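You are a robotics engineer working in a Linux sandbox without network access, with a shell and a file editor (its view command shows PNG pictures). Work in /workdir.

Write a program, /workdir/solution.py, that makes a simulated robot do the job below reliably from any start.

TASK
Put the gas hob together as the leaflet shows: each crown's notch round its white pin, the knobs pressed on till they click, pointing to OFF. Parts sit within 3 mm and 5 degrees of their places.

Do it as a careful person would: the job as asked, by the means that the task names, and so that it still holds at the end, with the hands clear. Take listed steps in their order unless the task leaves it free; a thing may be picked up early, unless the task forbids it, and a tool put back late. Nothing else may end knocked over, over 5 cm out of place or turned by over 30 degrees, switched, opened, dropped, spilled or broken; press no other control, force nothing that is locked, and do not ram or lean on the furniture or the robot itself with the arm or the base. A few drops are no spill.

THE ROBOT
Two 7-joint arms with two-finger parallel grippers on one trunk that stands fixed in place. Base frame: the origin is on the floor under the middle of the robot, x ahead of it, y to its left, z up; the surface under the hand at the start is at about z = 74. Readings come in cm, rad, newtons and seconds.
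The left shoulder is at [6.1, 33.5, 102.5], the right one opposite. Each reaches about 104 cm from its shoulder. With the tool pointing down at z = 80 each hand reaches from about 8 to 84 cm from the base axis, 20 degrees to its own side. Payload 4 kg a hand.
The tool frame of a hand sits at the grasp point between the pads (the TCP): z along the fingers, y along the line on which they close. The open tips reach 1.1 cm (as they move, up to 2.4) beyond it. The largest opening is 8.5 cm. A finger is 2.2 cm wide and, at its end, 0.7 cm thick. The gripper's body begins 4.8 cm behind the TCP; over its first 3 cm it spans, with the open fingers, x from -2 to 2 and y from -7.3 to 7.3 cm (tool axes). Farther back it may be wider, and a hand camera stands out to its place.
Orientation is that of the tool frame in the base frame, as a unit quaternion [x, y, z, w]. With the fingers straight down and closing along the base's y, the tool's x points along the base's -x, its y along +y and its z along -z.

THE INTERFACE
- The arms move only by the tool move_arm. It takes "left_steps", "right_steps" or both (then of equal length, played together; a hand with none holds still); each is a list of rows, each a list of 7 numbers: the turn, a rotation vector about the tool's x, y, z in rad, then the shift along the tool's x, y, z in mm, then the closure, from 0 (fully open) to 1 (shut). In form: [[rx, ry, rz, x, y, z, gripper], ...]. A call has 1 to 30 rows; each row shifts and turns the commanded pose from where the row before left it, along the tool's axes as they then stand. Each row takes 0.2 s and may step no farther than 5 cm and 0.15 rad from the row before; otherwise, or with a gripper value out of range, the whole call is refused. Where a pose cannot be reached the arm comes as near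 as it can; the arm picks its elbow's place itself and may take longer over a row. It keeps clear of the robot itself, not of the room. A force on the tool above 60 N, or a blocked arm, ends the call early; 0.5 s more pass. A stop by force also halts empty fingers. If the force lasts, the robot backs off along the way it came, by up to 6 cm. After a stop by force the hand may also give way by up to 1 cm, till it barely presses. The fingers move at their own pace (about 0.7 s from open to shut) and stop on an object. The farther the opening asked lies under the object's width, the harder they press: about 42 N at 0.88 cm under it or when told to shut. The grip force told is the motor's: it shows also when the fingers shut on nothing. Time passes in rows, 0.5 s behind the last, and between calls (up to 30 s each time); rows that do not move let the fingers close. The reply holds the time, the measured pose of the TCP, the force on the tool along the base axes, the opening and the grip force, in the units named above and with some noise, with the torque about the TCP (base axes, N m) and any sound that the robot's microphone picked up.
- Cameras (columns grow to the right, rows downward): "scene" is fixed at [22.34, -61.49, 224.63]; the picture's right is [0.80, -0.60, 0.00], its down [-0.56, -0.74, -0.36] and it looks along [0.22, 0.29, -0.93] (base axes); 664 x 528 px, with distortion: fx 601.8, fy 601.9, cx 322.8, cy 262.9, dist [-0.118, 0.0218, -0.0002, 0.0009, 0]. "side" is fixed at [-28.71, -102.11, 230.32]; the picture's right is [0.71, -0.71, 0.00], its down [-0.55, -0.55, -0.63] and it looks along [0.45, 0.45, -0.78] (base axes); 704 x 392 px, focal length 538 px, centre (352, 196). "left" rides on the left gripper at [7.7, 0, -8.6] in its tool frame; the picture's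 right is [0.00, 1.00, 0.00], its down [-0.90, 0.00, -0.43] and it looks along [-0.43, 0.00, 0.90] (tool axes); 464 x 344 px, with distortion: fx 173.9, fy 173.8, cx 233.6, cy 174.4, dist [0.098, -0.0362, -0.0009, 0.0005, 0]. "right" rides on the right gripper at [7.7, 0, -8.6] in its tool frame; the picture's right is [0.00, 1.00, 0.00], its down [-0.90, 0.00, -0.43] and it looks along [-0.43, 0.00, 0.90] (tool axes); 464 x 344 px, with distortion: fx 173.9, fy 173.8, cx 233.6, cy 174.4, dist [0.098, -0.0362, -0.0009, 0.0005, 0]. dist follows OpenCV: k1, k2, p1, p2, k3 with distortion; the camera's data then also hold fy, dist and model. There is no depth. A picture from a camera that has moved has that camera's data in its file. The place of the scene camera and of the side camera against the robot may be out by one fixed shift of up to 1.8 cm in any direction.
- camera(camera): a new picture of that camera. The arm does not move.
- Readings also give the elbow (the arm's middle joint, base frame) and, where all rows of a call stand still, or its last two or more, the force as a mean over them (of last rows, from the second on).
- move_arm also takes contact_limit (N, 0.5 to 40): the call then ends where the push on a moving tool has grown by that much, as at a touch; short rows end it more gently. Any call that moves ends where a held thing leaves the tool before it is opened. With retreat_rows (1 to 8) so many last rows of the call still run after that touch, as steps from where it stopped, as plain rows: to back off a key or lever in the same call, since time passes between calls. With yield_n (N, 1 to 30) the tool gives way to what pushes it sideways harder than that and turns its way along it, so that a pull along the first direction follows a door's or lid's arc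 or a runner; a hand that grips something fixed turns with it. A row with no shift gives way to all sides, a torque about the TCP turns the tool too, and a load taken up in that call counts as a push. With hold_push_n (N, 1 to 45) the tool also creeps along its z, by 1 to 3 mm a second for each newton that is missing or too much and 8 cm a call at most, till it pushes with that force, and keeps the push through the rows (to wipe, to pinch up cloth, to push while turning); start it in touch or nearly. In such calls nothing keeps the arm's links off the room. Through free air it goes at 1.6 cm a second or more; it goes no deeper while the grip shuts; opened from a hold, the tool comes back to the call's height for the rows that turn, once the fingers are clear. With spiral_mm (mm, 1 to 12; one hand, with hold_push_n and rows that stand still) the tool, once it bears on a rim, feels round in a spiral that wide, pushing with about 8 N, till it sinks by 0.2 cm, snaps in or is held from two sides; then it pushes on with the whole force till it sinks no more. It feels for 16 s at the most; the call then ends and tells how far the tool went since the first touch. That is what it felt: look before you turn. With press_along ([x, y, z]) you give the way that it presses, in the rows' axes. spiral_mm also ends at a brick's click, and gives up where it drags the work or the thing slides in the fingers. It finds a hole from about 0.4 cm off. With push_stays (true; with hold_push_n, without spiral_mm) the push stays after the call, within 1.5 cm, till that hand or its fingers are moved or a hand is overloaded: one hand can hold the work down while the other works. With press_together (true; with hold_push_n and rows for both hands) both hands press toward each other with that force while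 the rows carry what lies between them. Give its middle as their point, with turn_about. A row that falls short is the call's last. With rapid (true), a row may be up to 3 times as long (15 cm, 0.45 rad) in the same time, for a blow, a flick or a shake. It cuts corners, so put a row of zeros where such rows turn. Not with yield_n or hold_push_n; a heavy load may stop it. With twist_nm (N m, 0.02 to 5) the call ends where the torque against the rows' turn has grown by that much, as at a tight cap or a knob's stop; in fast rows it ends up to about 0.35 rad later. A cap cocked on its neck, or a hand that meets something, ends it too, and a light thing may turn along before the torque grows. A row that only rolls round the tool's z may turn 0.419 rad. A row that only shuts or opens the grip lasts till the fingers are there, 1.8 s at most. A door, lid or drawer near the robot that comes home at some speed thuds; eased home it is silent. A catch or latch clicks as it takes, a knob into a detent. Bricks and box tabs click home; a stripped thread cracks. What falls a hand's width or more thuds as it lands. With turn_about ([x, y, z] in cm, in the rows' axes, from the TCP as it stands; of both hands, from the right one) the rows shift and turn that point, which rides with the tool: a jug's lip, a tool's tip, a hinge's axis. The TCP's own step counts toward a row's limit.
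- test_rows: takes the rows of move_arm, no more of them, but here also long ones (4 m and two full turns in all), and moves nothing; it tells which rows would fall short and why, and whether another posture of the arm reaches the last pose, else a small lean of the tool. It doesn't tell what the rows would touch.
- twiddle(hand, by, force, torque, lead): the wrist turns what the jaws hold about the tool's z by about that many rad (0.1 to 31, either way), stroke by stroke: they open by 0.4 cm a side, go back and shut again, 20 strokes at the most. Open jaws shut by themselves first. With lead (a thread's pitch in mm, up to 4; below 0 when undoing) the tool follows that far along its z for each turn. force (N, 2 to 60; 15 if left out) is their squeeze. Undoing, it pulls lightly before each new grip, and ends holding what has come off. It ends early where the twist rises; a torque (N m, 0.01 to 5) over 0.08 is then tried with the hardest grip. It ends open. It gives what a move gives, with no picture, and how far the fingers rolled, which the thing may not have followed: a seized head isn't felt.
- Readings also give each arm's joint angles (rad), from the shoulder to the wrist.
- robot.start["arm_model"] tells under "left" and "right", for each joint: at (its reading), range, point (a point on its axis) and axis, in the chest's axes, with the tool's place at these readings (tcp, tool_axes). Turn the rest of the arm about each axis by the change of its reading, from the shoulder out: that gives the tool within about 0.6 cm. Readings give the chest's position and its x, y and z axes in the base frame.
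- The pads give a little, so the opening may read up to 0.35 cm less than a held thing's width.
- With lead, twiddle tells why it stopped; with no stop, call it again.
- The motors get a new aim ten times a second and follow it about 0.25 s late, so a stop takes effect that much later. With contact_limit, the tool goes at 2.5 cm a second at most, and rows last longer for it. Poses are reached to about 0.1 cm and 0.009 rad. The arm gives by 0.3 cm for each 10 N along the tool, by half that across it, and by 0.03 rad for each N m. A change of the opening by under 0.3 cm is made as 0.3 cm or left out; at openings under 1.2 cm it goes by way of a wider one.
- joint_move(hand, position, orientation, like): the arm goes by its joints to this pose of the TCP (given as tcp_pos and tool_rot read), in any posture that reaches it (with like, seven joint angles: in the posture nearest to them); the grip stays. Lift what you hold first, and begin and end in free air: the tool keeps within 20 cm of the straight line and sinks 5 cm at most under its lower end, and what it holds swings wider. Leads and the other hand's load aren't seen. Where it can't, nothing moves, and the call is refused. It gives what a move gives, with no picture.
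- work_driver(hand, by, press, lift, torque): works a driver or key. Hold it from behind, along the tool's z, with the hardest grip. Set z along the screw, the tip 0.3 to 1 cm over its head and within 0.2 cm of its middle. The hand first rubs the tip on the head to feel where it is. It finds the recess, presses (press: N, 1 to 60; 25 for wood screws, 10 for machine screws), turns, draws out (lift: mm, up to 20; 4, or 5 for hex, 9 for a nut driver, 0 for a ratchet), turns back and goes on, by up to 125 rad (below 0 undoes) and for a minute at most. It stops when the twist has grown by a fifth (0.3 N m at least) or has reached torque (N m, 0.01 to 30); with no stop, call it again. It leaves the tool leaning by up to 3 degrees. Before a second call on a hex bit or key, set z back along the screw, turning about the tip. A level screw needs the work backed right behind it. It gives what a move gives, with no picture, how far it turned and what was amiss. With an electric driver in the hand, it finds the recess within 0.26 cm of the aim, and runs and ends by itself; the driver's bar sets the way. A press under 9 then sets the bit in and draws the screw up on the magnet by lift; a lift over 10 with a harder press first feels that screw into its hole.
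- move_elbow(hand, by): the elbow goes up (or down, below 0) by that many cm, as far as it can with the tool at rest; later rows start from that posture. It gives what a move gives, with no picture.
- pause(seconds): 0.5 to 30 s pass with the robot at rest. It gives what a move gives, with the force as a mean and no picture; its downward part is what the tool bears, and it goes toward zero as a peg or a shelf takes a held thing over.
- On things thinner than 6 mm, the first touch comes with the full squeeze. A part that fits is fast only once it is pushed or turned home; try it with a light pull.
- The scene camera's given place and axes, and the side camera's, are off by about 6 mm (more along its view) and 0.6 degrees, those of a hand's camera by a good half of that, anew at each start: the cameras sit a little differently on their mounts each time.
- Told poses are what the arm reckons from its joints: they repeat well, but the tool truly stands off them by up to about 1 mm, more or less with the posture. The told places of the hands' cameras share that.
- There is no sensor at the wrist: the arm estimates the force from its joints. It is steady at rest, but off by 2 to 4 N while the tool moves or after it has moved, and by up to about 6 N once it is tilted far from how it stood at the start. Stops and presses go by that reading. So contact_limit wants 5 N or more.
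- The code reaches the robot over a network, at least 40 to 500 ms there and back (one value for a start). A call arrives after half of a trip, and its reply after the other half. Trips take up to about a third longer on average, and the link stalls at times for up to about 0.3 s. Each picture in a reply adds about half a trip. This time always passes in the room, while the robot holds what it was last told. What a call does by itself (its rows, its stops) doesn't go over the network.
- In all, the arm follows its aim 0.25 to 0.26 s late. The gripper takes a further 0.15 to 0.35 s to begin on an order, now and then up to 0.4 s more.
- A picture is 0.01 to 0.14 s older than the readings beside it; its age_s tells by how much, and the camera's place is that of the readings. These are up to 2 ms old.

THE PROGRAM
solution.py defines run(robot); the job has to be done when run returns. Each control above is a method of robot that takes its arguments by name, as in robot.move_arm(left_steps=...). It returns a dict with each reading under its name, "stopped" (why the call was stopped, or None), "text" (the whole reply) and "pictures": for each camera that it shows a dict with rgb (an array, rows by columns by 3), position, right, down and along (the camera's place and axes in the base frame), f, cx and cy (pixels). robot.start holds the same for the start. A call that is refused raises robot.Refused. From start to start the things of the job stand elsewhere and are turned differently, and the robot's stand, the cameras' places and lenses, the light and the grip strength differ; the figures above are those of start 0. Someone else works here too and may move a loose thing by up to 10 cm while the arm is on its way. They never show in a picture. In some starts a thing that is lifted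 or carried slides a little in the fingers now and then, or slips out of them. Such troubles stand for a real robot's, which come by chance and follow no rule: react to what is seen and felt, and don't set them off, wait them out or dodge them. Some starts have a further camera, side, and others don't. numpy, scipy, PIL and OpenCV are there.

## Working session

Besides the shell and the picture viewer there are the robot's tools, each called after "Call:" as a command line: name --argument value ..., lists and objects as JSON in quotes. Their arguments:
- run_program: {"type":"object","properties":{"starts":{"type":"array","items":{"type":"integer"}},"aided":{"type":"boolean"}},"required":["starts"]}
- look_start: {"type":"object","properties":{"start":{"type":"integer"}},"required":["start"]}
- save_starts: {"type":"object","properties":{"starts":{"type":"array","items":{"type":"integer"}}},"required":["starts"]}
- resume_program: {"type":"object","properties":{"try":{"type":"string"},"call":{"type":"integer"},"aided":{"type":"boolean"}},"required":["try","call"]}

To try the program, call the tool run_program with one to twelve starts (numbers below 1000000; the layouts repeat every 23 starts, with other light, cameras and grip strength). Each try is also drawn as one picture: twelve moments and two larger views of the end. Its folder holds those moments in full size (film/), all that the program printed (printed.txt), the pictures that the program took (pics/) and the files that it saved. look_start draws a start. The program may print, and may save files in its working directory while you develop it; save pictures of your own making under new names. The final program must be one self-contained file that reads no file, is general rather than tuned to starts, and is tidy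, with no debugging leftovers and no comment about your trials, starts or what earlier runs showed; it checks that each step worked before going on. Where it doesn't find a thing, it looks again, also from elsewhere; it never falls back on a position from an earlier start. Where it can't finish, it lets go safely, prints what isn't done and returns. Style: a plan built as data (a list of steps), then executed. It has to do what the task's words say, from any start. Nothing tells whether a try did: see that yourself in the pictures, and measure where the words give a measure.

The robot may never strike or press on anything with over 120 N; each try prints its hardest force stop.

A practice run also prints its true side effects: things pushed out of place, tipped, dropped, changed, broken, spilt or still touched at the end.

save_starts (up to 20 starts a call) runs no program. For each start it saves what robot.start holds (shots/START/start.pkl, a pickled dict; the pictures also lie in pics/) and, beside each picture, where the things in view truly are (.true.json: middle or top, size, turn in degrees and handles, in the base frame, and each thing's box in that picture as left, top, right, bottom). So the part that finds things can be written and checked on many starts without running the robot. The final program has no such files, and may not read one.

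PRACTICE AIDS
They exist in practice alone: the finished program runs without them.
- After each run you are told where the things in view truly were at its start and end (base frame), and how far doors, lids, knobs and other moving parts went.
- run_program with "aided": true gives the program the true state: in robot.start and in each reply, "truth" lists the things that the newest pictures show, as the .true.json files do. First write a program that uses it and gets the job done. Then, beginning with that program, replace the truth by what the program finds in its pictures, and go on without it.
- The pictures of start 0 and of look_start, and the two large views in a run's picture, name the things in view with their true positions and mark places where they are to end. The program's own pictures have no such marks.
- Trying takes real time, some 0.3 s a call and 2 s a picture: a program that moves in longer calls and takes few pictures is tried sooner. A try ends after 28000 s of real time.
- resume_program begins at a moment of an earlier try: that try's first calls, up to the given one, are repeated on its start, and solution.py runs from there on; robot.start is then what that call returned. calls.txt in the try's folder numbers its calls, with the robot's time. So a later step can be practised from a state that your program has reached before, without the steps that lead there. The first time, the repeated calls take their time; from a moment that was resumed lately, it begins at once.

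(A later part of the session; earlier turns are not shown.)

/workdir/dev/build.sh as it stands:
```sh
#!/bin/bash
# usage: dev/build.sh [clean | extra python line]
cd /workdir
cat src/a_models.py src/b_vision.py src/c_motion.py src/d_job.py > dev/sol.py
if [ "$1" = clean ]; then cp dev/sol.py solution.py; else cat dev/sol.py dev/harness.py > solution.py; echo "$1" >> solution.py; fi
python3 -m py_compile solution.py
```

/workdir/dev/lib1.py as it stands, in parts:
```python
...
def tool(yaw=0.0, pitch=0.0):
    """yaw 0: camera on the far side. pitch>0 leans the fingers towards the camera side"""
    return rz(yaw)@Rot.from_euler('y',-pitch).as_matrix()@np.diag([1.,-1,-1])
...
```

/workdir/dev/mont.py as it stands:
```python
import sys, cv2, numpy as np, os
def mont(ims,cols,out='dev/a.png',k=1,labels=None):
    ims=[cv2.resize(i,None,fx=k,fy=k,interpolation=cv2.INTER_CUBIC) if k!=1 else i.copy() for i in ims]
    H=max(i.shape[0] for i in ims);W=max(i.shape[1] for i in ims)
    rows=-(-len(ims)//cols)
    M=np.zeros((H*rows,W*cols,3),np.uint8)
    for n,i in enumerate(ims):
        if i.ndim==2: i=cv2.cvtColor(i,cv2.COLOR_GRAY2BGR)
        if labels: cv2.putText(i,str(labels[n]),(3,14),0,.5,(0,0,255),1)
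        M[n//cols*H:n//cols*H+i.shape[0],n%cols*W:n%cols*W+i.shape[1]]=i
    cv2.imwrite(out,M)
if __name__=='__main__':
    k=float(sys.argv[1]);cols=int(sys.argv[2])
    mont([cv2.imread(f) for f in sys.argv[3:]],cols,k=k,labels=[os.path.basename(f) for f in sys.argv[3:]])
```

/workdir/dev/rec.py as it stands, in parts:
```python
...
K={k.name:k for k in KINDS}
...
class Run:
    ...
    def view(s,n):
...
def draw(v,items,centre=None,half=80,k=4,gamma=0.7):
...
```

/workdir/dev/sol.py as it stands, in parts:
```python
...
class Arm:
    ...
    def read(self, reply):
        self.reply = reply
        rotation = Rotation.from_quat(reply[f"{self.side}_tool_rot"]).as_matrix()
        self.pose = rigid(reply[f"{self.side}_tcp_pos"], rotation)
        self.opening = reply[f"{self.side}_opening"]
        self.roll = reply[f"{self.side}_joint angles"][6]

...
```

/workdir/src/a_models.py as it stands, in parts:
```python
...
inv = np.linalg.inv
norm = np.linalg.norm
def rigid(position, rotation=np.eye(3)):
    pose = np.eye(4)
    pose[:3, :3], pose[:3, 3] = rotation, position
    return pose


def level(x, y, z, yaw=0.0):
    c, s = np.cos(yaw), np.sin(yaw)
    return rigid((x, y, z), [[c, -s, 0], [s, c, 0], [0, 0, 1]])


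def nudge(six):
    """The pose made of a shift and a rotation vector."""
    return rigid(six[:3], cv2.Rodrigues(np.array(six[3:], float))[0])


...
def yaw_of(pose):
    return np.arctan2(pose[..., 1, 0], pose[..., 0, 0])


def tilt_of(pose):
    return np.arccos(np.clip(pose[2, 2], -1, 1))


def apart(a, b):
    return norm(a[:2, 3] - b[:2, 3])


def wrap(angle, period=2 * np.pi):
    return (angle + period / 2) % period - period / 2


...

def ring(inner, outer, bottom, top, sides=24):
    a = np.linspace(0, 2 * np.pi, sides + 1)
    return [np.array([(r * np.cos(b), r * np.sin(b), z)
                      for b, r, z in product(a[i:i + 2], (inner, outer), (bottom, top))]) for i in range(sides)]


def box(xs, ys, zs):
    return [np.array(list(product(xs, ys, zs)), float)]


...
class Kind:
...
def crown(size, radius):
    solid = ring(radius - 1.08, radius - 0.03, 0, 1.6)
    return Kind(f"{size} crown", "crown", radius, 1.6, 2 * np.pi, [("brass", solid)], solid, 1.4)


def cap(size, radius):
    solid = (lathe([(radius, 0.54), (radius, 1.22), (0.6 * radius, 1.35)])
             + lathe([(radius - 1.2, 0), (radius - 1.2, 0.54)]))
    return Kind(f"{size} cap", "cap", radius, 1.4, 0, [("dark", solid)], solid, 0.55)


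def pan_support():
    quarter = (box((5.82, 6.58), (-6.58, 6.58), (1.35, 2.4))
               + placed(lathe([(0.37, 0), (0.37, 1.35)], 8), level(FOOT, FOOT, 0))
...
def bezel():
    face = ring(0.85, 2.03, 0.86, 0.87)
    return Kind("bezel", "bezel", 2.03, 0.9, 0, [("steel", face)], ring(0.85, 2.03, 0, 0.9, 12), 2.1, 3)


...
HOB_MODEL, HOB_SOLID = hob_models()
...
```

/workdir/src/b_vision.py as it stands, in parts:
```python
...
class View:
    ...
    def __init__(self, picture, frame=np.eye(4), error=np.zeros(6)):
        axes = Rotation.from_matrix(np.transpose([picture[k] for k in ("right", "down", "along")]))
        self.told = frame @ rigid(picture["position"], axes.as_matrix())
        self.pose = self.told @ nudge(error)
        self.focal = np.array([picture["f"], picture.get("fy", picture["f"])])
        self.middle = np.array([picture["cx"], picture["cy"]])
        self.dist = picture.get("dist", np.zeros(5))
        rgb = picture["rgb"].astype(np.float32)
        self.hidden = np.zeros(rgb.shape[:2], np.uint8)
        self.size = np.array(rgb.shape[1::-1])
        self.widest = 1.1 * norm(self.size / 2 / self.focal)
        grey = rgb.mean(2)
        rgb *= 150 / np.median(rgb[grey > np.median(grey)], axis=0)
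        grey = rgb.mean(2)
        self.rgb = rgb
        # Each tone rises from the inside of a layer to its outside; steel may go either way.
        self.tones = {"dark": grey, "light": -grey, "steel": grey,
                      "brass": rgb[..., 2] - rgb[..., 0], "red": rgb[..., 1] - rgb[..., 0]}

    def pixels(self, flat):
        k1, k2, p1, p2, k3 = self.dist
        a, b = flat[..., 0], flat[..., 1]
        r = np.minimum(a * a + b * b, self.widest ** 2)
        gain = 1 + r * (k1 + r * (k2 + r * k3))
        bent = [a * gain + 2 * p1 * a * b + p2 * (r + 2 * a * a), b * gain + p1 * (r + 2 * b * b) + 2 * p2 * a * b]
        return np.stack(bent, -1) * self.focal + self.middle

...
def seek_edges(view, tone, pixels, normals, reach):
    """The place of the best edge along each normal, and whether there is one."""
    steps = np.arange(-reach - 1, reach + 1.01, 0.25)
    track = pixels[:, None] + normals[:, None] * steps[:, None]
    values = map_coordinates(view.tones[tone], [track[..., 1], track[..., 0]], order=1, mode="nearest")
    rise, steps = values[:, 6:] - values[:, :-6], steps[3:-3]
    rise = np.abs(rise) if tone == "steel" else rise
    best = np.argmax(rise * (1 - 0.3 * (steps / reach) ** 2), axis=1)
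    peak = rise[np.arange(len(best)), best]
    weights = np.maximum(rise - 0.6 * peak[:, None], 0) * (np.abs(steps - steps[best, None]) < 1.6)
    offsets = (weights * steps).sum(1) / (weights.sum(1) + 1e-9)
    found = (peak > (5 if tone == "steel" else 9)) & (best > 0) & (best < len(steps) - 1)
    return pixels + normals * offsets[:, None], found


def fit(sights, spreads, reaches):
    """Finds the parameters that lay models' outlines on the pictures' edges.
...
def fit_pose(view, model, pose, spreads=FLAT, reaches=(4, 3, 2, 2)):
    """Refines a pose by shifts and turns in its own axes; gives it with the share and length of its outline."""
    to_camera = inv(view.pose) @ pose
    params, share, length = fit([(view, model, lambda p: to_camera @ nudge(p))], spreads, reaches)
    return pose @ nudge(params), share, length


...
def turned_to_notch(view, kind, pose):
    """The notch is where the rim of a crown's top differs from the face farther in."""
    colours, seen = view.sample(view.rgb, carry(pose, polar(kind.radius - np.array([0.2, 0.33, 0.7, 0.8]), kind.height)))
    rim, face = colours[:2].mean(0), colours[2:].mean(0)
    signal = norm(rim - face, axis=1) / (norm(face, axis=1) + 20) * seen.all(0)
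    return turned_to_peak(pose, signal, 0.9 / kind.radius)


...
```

View /workdir/dev/b.png

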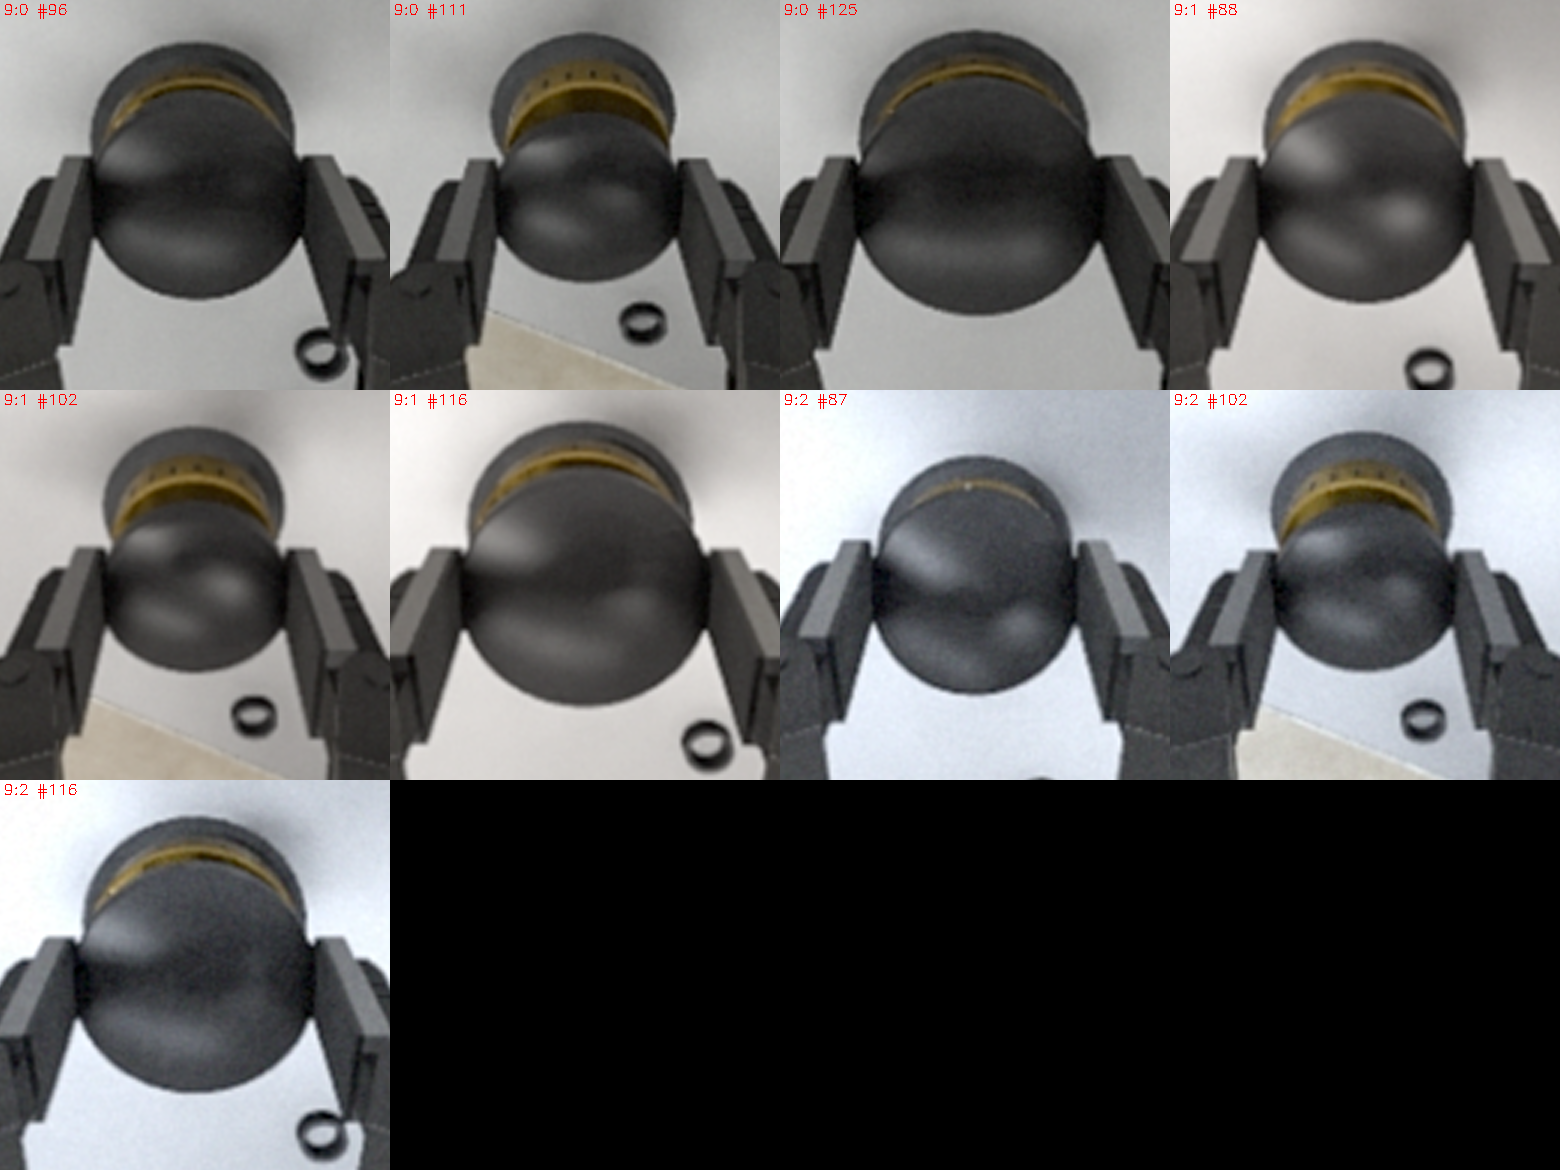

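View /workdir/dev/a.png

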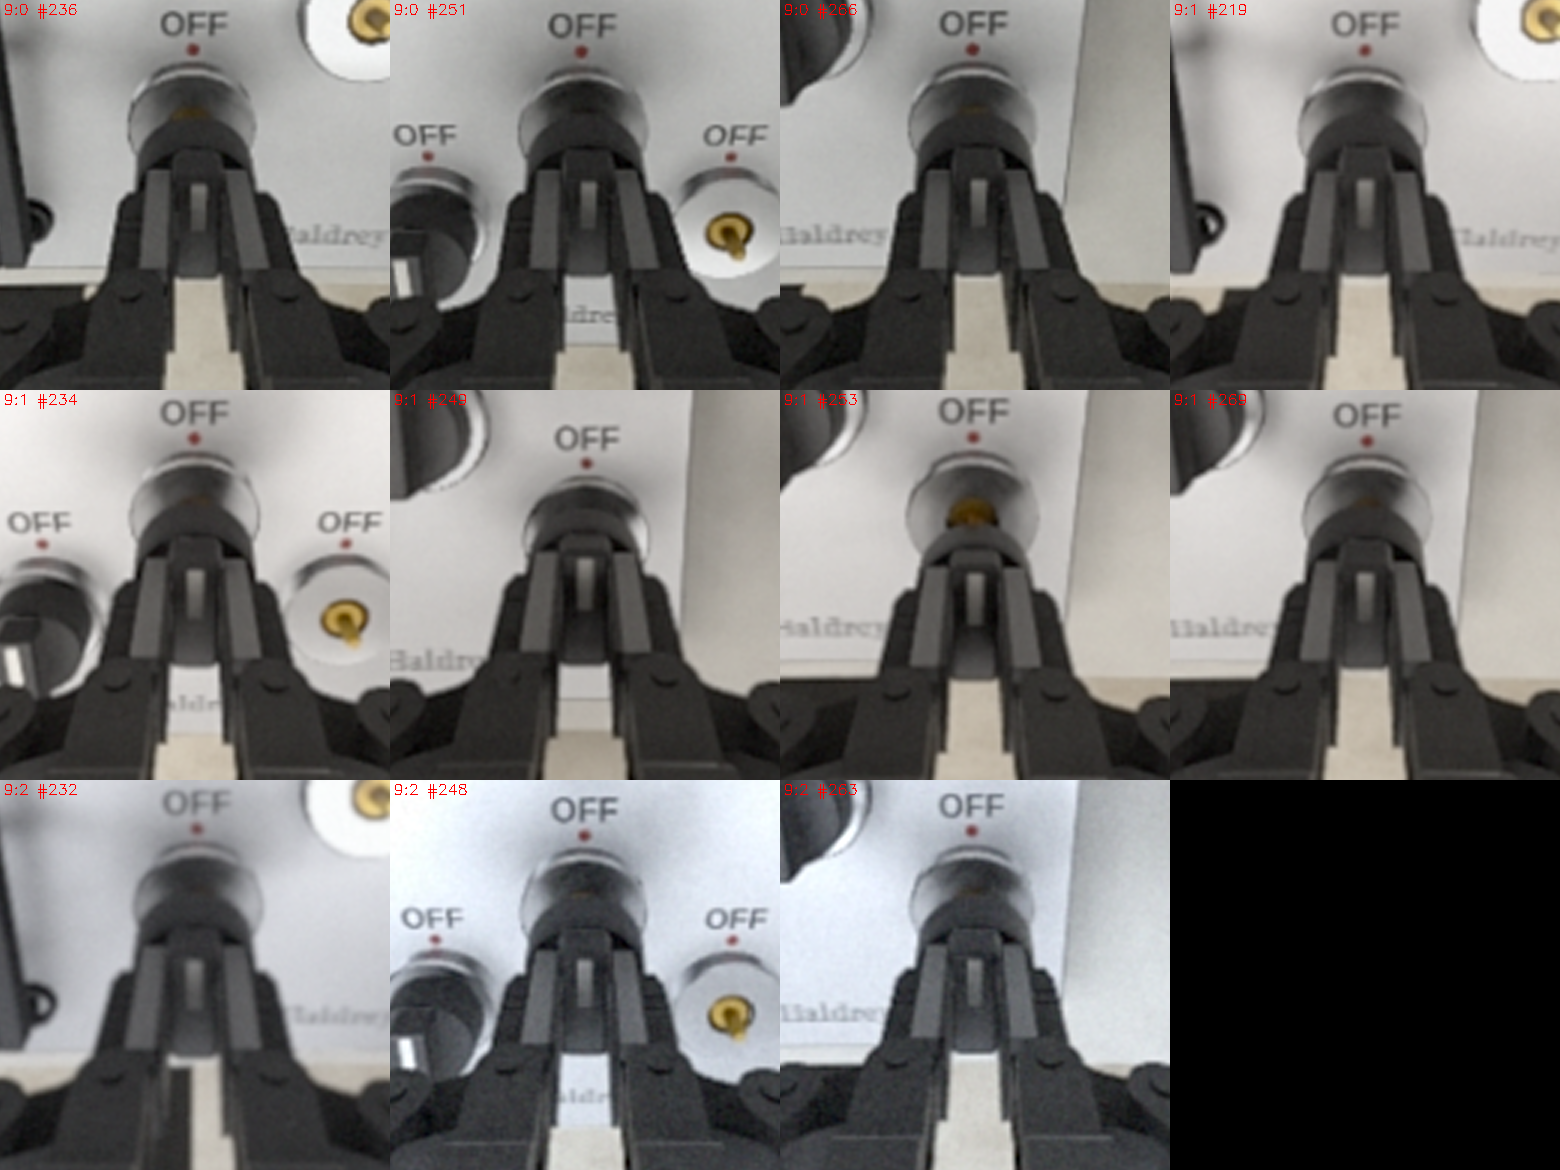

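```bash
cd /workdir; cp -r src src_v1; python3 - <<'EOF'
import re
p='src/a_models.py';s=open(p).read()
s=s.replace('''def ring(inner, outer, bottom, top, sides=24):
    a = np.linspace(0, 2 * np.pi, sides + 1)
''','''def ring(inner, outer, bottom, top, sides=24, span=(0, 2 * np.pi)):
    a = np.linspace(*span, sides + 1)
''')
s=s.replace('''    solid = ring(radius - 1.08, radius - 0.03, 0, 1.6)
    return Kind(f"{size} crown", "crown", radius, 1.6, 2 * np.pi, [("brass", solid)], solid, 1.4)
''','''    solid = ring(radius - 1.08, radius - 0.03, 0, 1.6)
    return Kind(f"{size} crown", "crown", radius, 1.6, 2 * np.pi, [("brass", solid)], solid, 1.4)


def crown_face(radius, inner=1.08, outer=0.03, half=0.42, depth=0.45):
    inner, outer = radius - inner, radius - outer
    a = 0.5
    cheek = [(inner * np.cos(a), inner * np.sin(a)), (outer * np.cos(a), outer * np.sin(a)),
             (np.sqrt(outer ** 2 - half ** 2), half), (np.sqrt(inner ** 2 - half ** 2), half)]
    return (ring(inner, outer, 1.59, 1.6, 24, (a, 2 * np.pi - a)) + box((inner - 0.02, radius - depth), (-half, half), (1.6,))
            + [np.array([(x, side * y, 1.6) for x, y in cheek]) for side in (-1, 1)])
''')
s=s.replace('[("steel", face)]','[("any", face)]')
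open(p,'w').write(s)
p='src/b_vision.py';s=open(p).read()
s=s.replace('''        # Each tone rises from the inside of a layer to its outside; steel may go either way.
        self.tones = {"dark": grey, "light": -grey, "steel": grey,
                      "brass": rgb[..., 2] - rgb[..., 0], "red": rgb[..., 1] - rgb[..., 0]}
''','''        # Each tone rises from the inside of a layer to its outside.
        self.tones = {"dark": grey, "light": -grey,
                      "brass": rgb[..., 2] - rgb[..., 0], "red": rgb[..., 1] - rgb[..., 0]}
''')
s=s.replace('''    steps = np.arange(-reach - 1, reach + 1.01, 0.25)
    track = pixels[:, None] + normals[:, None] * steps[:, None]
    values = map_coordinates(view.tones[tone], [track[..., 1], track[..., 0]], order=1, mode="nearest")
    rise, steps = values[:, 6:] - values[:, :-6], steps[3:-3]
    rise = np.abs(rise) if tone == "steel" else rise
''','''    steps = np.arange(-reach - 1, reach + 1.01, 0.25)
    track = pixels[:, None] + normals[:, None] * steps[:, None]

    def rises(image):
        values = map_coordinates(image, [track[..., 1], track[..., 0]], order=1, mode="nearest")
        return values[:, 6:] - values[:, :-6]

    if tone == "any":
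        rise = norm([rises(view.rgb[..., k]) for k in range(3)], axis=0) / np.sqrt(3)
    else:
        rise = rises(view.tones[tone])
    steps = steps[3:-3]
''')
s=s.replace('(5 if tone == "steel" else 9)','(5 if tone == "any" else 9)')
open(p,'w').write(s)
EOF
dev/build.sh
cat > dev/t_held.py <<'EOF'
from rec import *
from mont import mont
import sys
ims=[]
for a in sys.argv[1:]:
    n,st=a.split(':')
    R=Run(n,st)
    for note in R.notes:
        if note[0]=='regard' and K[note[2]].family=='crown':
            v=R.view(note[1]);k=K[note[2]];w=v.tool@note[3]
            t=min([p for p in v.truth if p.kind is k],key=lambda p:apart(p.pose,w))
            mid=lambda p:(p@level(0,0,k.height/2))[:3,3]
            hob,_,_=fit_pose(v,HOB_MODEL,v.hob,(0.1,0.1,0.03,1e-4,1e-4,0.002),(3,2,2))
            off=hob[:3,3]-v.hob[:3,3]
            s=f"{a} #{note[1]} tilt {t.tilt} pick {(mid(w)-off-mid(t.pose)).round(2)} {np.degrees(wrap(yaw_of(w)-yaw_of(t.pose))):.1f}"
            face=crown_face(k.radius)
            for name,model in (("face",[("any",face)]),("both",[("any",face),("brass",k.solid)])):
                c=w@level(0,0,0.8)
                # free: shift in tool x,z ; turn about tool y; turn about own z
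                def pose(p): return v.tool@rigid(inv(v.tool)[:3]@c[:,3])@nudge([*p[:3],p[3],p[4],0])@inv(rigid(inv(v.tool)[:3]@c[:,3]))@note[3]@level(0,0,0,p[5])
                p,share,L=fit([(v,model,lambda p:inv(v.pose)@pose(p))],(0.3,0.05,0.2,0.005,0.05,0.1),(8,5,3,2,2))
                q=pose(p);q2=turned_to_notch(v,k,q)
                s+=f" | {name} {(mid(q)-off-mid(t.pose)).round(2)} {np.degrees(wrap(yaw_of(q)-yaw_of(t.pose))):.1f} ({np.degrees(wrap(yaw_of(q2)-yaw_of(t.pose))):.1f}) t{np.degrees(tilt_of(q)):.1f} s{share:.2f}"
                if name=='face': ims.append(draw(v,[(model,q,(0,0,255))],mid(w),half=48,k=4))
            print(s)
mont(ims[:12],4)
EOF
python3 dev/t_held.py 9:0 9:1 9:2 9:3
```

```text
9:0 #29 tilt 0 pick [-0.06  0.08 -0.09] -0.0 | face [-0.11  0.06 -0.17] -0.2 (-0.5) t2.9 s0.85 | both [-0.13  0.04 -0.24] -0.3 (-0.6) t3.7 s0.84
9:0 #46 tilt 1 pick [ 0.01 -0.02 -0.09] 5.1 | face [-0.02  0.05 -0.08] -1.9 (-2.7) t1.4 s0.81 | both [ 0.01  0.07 -0.1 ] -1.6 (-2.6) t1.5 s0.80
9:0 #82 tilt 0 pick [0.04 0.03 0.01] 0.1 | face [ 0.18 -0.08  0.23] -0.2 (-0.2) t1.4 s0.71 | both [0.06 0.01 0.05] -0.2 (-0.2) t0.2 s0.66
9:1 #30 tilt 0 pick [-0.02  0.    0.03] 0.1 | face [-0.1  -0.01 -0.23] -0.2 (-0.2) t3.7 s0.75 | both [-0.09 -0.01 -0.21] -0.2 (-0.2) t4.0 s0.81
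9:1 #46 tilt 0 pick [-0.   -0.05 -0.03] 3.2 | face [-0.06 -0.04  0.  ] -1.3 (-8.1) t0.4 s0.70 | both [ 0.03  0.02 -0.1 ] -1.6 (-8.5) t0.5 s0.70
9:1 #73 tilt 0 pick [ 0.07 -0.01 -0.03] -0.2 | face [ 0.05 -0.02  0.04] -0.1 (0.9) t0.2 s0.70 | both [-0.    0.01 -0.06] 0.1 (1.1) t0.6 s0.67
9:2 #30 tilt 0 pick [ 0.01  0.07 -0.11] -0.2 | face [-0.    0.05 -0.06] 0.2 (0.3) t0.2 s0.62 | both [-0.1   0.08 -0.24] 0.5 (0.5) t1.5 s0.60
9:2 #56 tilt 0 pick [-0.03  0.09 -0.07] -0.1 | face [0.16 0.12 0.1 ] 0.5 (-0.5) t1.1 s0.83 | both [ 0.03  0.08 -0.05] -0.4 (-0.5) t0.4 s0.80
9:2 #71 tilt 0 pick [-0.03 -0.03  0.03] 0.1 | face [ 0.02 -0.04  0.07] 0.5 (1.3) t1.0 s0.71 | both [-0.02 -0.   -0.1 ] 0.3 (1.2) t3.3 s0.75
9:3 #30 tilt 1 pick [0.03 0.02 0.  ] -0.1 | face [ 0.02  0.07 -0.08] 0.9 (2.7) t0.4 s0.67 | both [-0.06  0.12 -0.28] 0.5 (2.5) t3.4 s0.72
9:3 #34 tilt 4 pick [-0.03  0.1  -0.33] 0.3 | face [ 0.02  0.08 -0.18] 1.0 (2.7) t1.0 s0.64 | both [-0.02  0.1  -0.29] 0.8 (2.5) t0.4 s0.76
9:3 #48 tilt 0 pick [ 0.06 -0.04  0.02] -0.6 | face [ 0.18 -0.15  0.15] -1.1 (-1.3) t1.5 s0.69 | both [ 0.04 -0.05 -0.03] 0.5 (-0.4) t0.4 s0.66
```

View /workdir/dev/a.png

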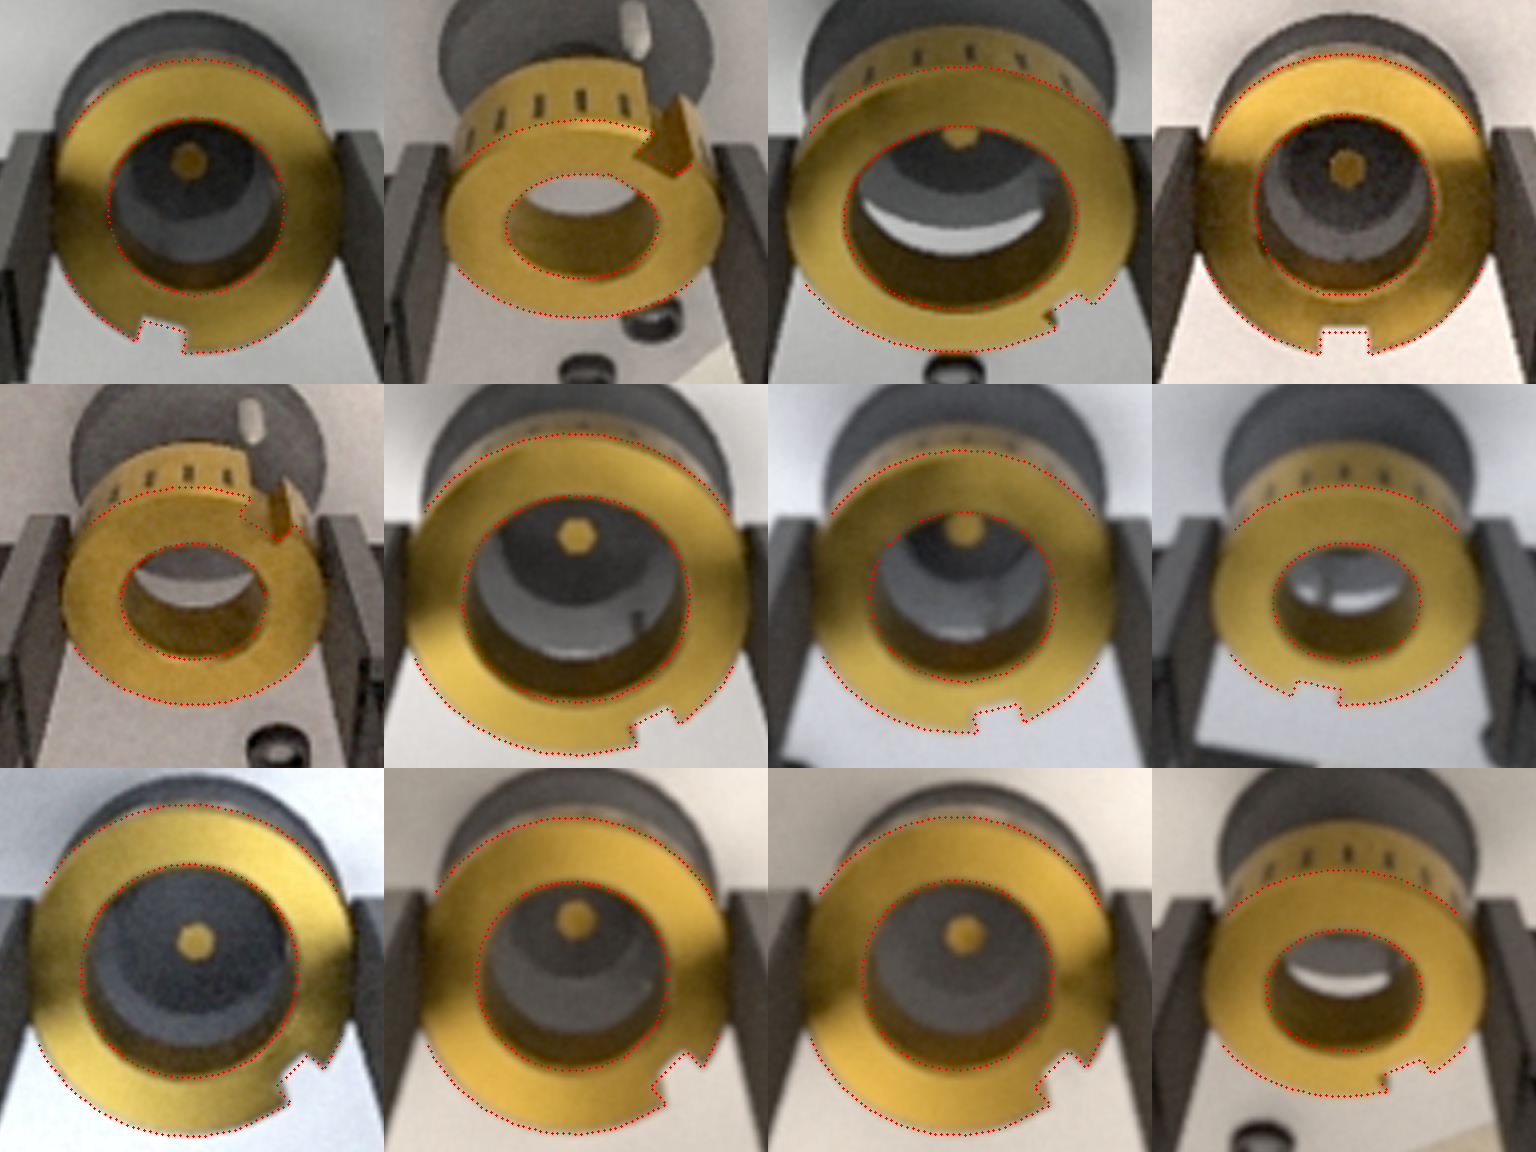

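```bash
cd /workdir; cat > dev/t_held2.py <<'EOF'
from rec import *
import sys
D=[]
for a in sys.argv[1:]:
    n,st=a.split(':')
    R=Run(n,st)
    for note in R.notes:
        if note[0]=='regard' and K[note[2]].family=='crown':
            v=R.view(note[1]);k=K[note[2]];w=v.tool@note[3]
            t=min([p for p in v.truth if p.kind is k],key=lambda p:apart(p.pose,w))
            hob,_,_=fit_pose(v,HOB_MODEL,v.hob,(0.1,0.1,0.03,1e-4,1e-4,0.002),(3,2,2))
            off=hob[:3,3]-v.hob[:3,3]
            print(a,k.name,'hold yaw',np.degrees(wrap(yaw_of(w)-yaw_of(v.tool))).round(1),'err',np.degrees(wrap(yaw_of(w)-yaw_of(t.pose))).round(1),'opening',v.opening,'lean',np.degrees(np.arcsin(v.tool[2,0])).round())
            if t.tilt<3: D.append((v,k,w,t,off,note))
mid=lambda p:(p@level(0,0,0.8))[:3,3]
def ev(**kw):
    E=[]
    for v,k,w,t,off,note in D:
        model=[("any",crown_face(k.radius,**kw))]
        c=rigid(inv(v.tool)[:3]@(w@level(0,0,0.8))[:,3])
        def pose(p): return v.tool@c@nudge([*p[:3],p[3],p[4],0])@inv(c)@note[3]@level(0,0,0,p[5])
        p,share,L=fit([(v,model,lambda p:inv(v.pose)@pose(p))],(0.3,0.05,0.2,0.005,0.05,0.1),(6,4,3,2,2))
        q=pose(p)
        E.append([*(inv(v.tool)[:3,:3]@(mid(q)-off-mid(t.pose))),np.degrees(p[4]),np.degrees(wrap(yaw_of(q)-yaw_of(t.pose))),share])
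    E=np.array(E);print(kw,E.mean(0),E.std(0))
for inner in (1.0,1.04,1.08,1.12):
    for outer in (0,0.03,0.06): ev(inner=inner,outer=outer,depth=0.52)
for half in (0.38,0.42,0.46):
    for depth in (0.45,0.52,0.58): ev(inner=1.06,outer=0.03,depth=depth,half=half)
EOF
python3 dev/t_held2.py 9:0 9:1 9:2 9:3
```

```text
9:0 medium crown hold yaw 165.1 err -0.0 opening 5.2 lean 20.0
9:0 small crown hold yaw -30.0 err 5.1 opening 4.56 lean -10.0
9:0 large crown hold yaw -134.9 err 0.1 opening 5.88 lean 0.0
9:1 medium crown hold yaw -179.8 err 0.1 opening 5.29 lean 20.0
9:1 small crown hold yaw -30.2 err 3.2 opening 4.56 lean 0.0
9:1 large crown hold yaw -150.0 err -0.2 opening 5.97 lean 10.0
9:2 medium crown hold yaw -165.2 err -0.2 opening 5.21 lean 10.0
9:2 small crown hold yaw 164.8 err -0.1 opening 4.51 lean 0.0
9:2 large crown hold yaw -134.7 err 0.1 opening 5.88 lean 20.0
9:3 medium crown hold yaw -135.2 err -0.1 opening 5.21 lean 21.0
9:3 medium crown hold yaw -135.1 err 0.3 opening 5.21 lean 24.0
9:3 small crown hold yaw -149.7 err -0.6 opening 4.55 lean 0.0
{'inner': 1.0, 'outer': 0, 'depth': 0.52} [-0.159 -0.014  0.181  0.136  0.217  0.764] [0.072 0.043 0.067 0.907 0.496 0.051]
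{'inner': 1.0, 'outer': 0.03, 'depth': 0.52} [-0.118 -0.014  0.125 -0.044  0.227  0.762] [0.064 0.044 0.057 0.687 0.539 0.056]
{'inner': 1.0, 'outer': 0.06, 'depth': 0.52} [-0.068 -0.014  0.059 -0.236  0.284  0.746] [0.064 0.044 0.059 0.605 0.574 0.061]
{'inner': 1.04, 'outer': 0, 'depth': 0.52} [-0.075 -0.018  0.109 -0.176 -0.161  0.759] [0.12  0.044 0.116 1.415 0.713 0.072]
{'inner': 1.04, 'outer': 0.03, 'depth': 0.52} [-0.051 -0.018  0.065 -0.323 -0.02   0.755] [0.097 0.043 0.094 1.27  0.7   0.057]
{'inner': 1.04, 'outer': 0.06, 'depth': 0.52} [-0.025 -0.016  0.016 -0.413  0.165  0.777] [0.074 0.044 0.068 0.991 0.531 0.043]
{'inner': 1.08, 'outer': 0, 'depth': 0.52} [ 0.021 -0.015  0.028 -0.266 -0.451  0.739] [0.124 0.048 0.124 1.571 0.734 0.054]
{'inner': 1.08, 'outer': 0.03, 'depth': 0.52} [ 0.036 -0.018 -0.008 -0.545 -0.359  0.757] [0.129 0.046 0.122 1.537 0.829 0.068]
{'inner': 1.08, 'outer': 0.06, 'depth': 0.52} [ 0.055 -0.021 -0.047 -0.864 -0.232  0.769] [0.117 0.045 0.109 1.532 0.802 0.083]
{'inner': 1.12, 'outer': 0, 'depth': 0.52} [ 0.105 -0.014 -0.046 -0.003 -0.652  0.724] [0.075 0.049 0.074 0.859 0.856 0.064]
{'inner': 1.12, 'outer': 0.03, 'depth': 0.52} [ 0.128 -0.015 -0.087 -0.437 -0.605  0.727] [0.086 0.048 0.085 1.093 0.82  0.047]
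{'inner': 1.12, 'outer': 0.06, 'depth': 0.52} [ 0.144 -0.017 -0.125 -0.854 -0.514  0.726] [0.106 0.047 0.096 1.366 0.863 0.058]
{'inner': 1.06, 'outer': 0.03, 'depth': 0.45, 'half': 0.38} [-0.014 -0.02   0.037 -0.601  0.148  0.749] [0.12  0.045 0.11  1.524 0.939 0.074]
{'inner': 1.06, 'outer': 0.03, 'depth': 0.52, 'half': 0.38} [-0.013 -0.019  0.033 -0.592  0.075  0.769] [0.119 0.045 0.112 1.526 0.997 0.078]
{'inner': 1.06, 'outer': 0.03, 'depth': 0.58, 'half': 0.38} [-0.006 -0.017  0.021 -0.555  0.037  0.762] [0.123 0.045 0.115 1.529 1.044 0.068]
{'inner': 1.06, 'outer': 0.03, 'depth': 0.45, 'half': 0.42} [-0.015 -0.021  0.038 -0.524 -0.106  0.749] [0.119 0.044 0.111 1.471 0.781 0.07 ]
{'inner': 1.06, 'outer': 0.03, 'depth': 0.52, 'half': 0.42} [-0.012 -0.02   0.033 -0.526 -0.174  0.77 ] [0.118 0.045 0.113 1.449 0.773 0.072]
{'inner': 1.06, 'outer': 0.03, 'depth': 0.58, 'half': 0.42} [-0.006 -0.017  0.021 -0.496 -0.213  0.757] [0.123 0.046 0.118 1.463 0.767 0.068]
{'inner': 1.06, 'outer': 0.03, 'depth': 0.45, 'half': 0.46} [-0.018 -0.022  0.044 -0.546 -0.323  0.731] [0.119 0.044 0.11  1.444 0.858 0.069]
{'inner': 1.06, 'outer': 0.03, 'depth': 0.52, 'half': 0.46} [-0.018 -0.021  0.04  -0.563 -0.32   0.757] [0.12  0.043 0.113 1.422 0.929 0.074]
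{'inner': 1.06, 'outer': 0.03, 'depth': 0.58, 'half': 0.46} [-0.011 -0.018  0.029 -0.578 -0.465  0.75 ] [0.123 0.045 0.116 1.454 0.866 0.057]
```

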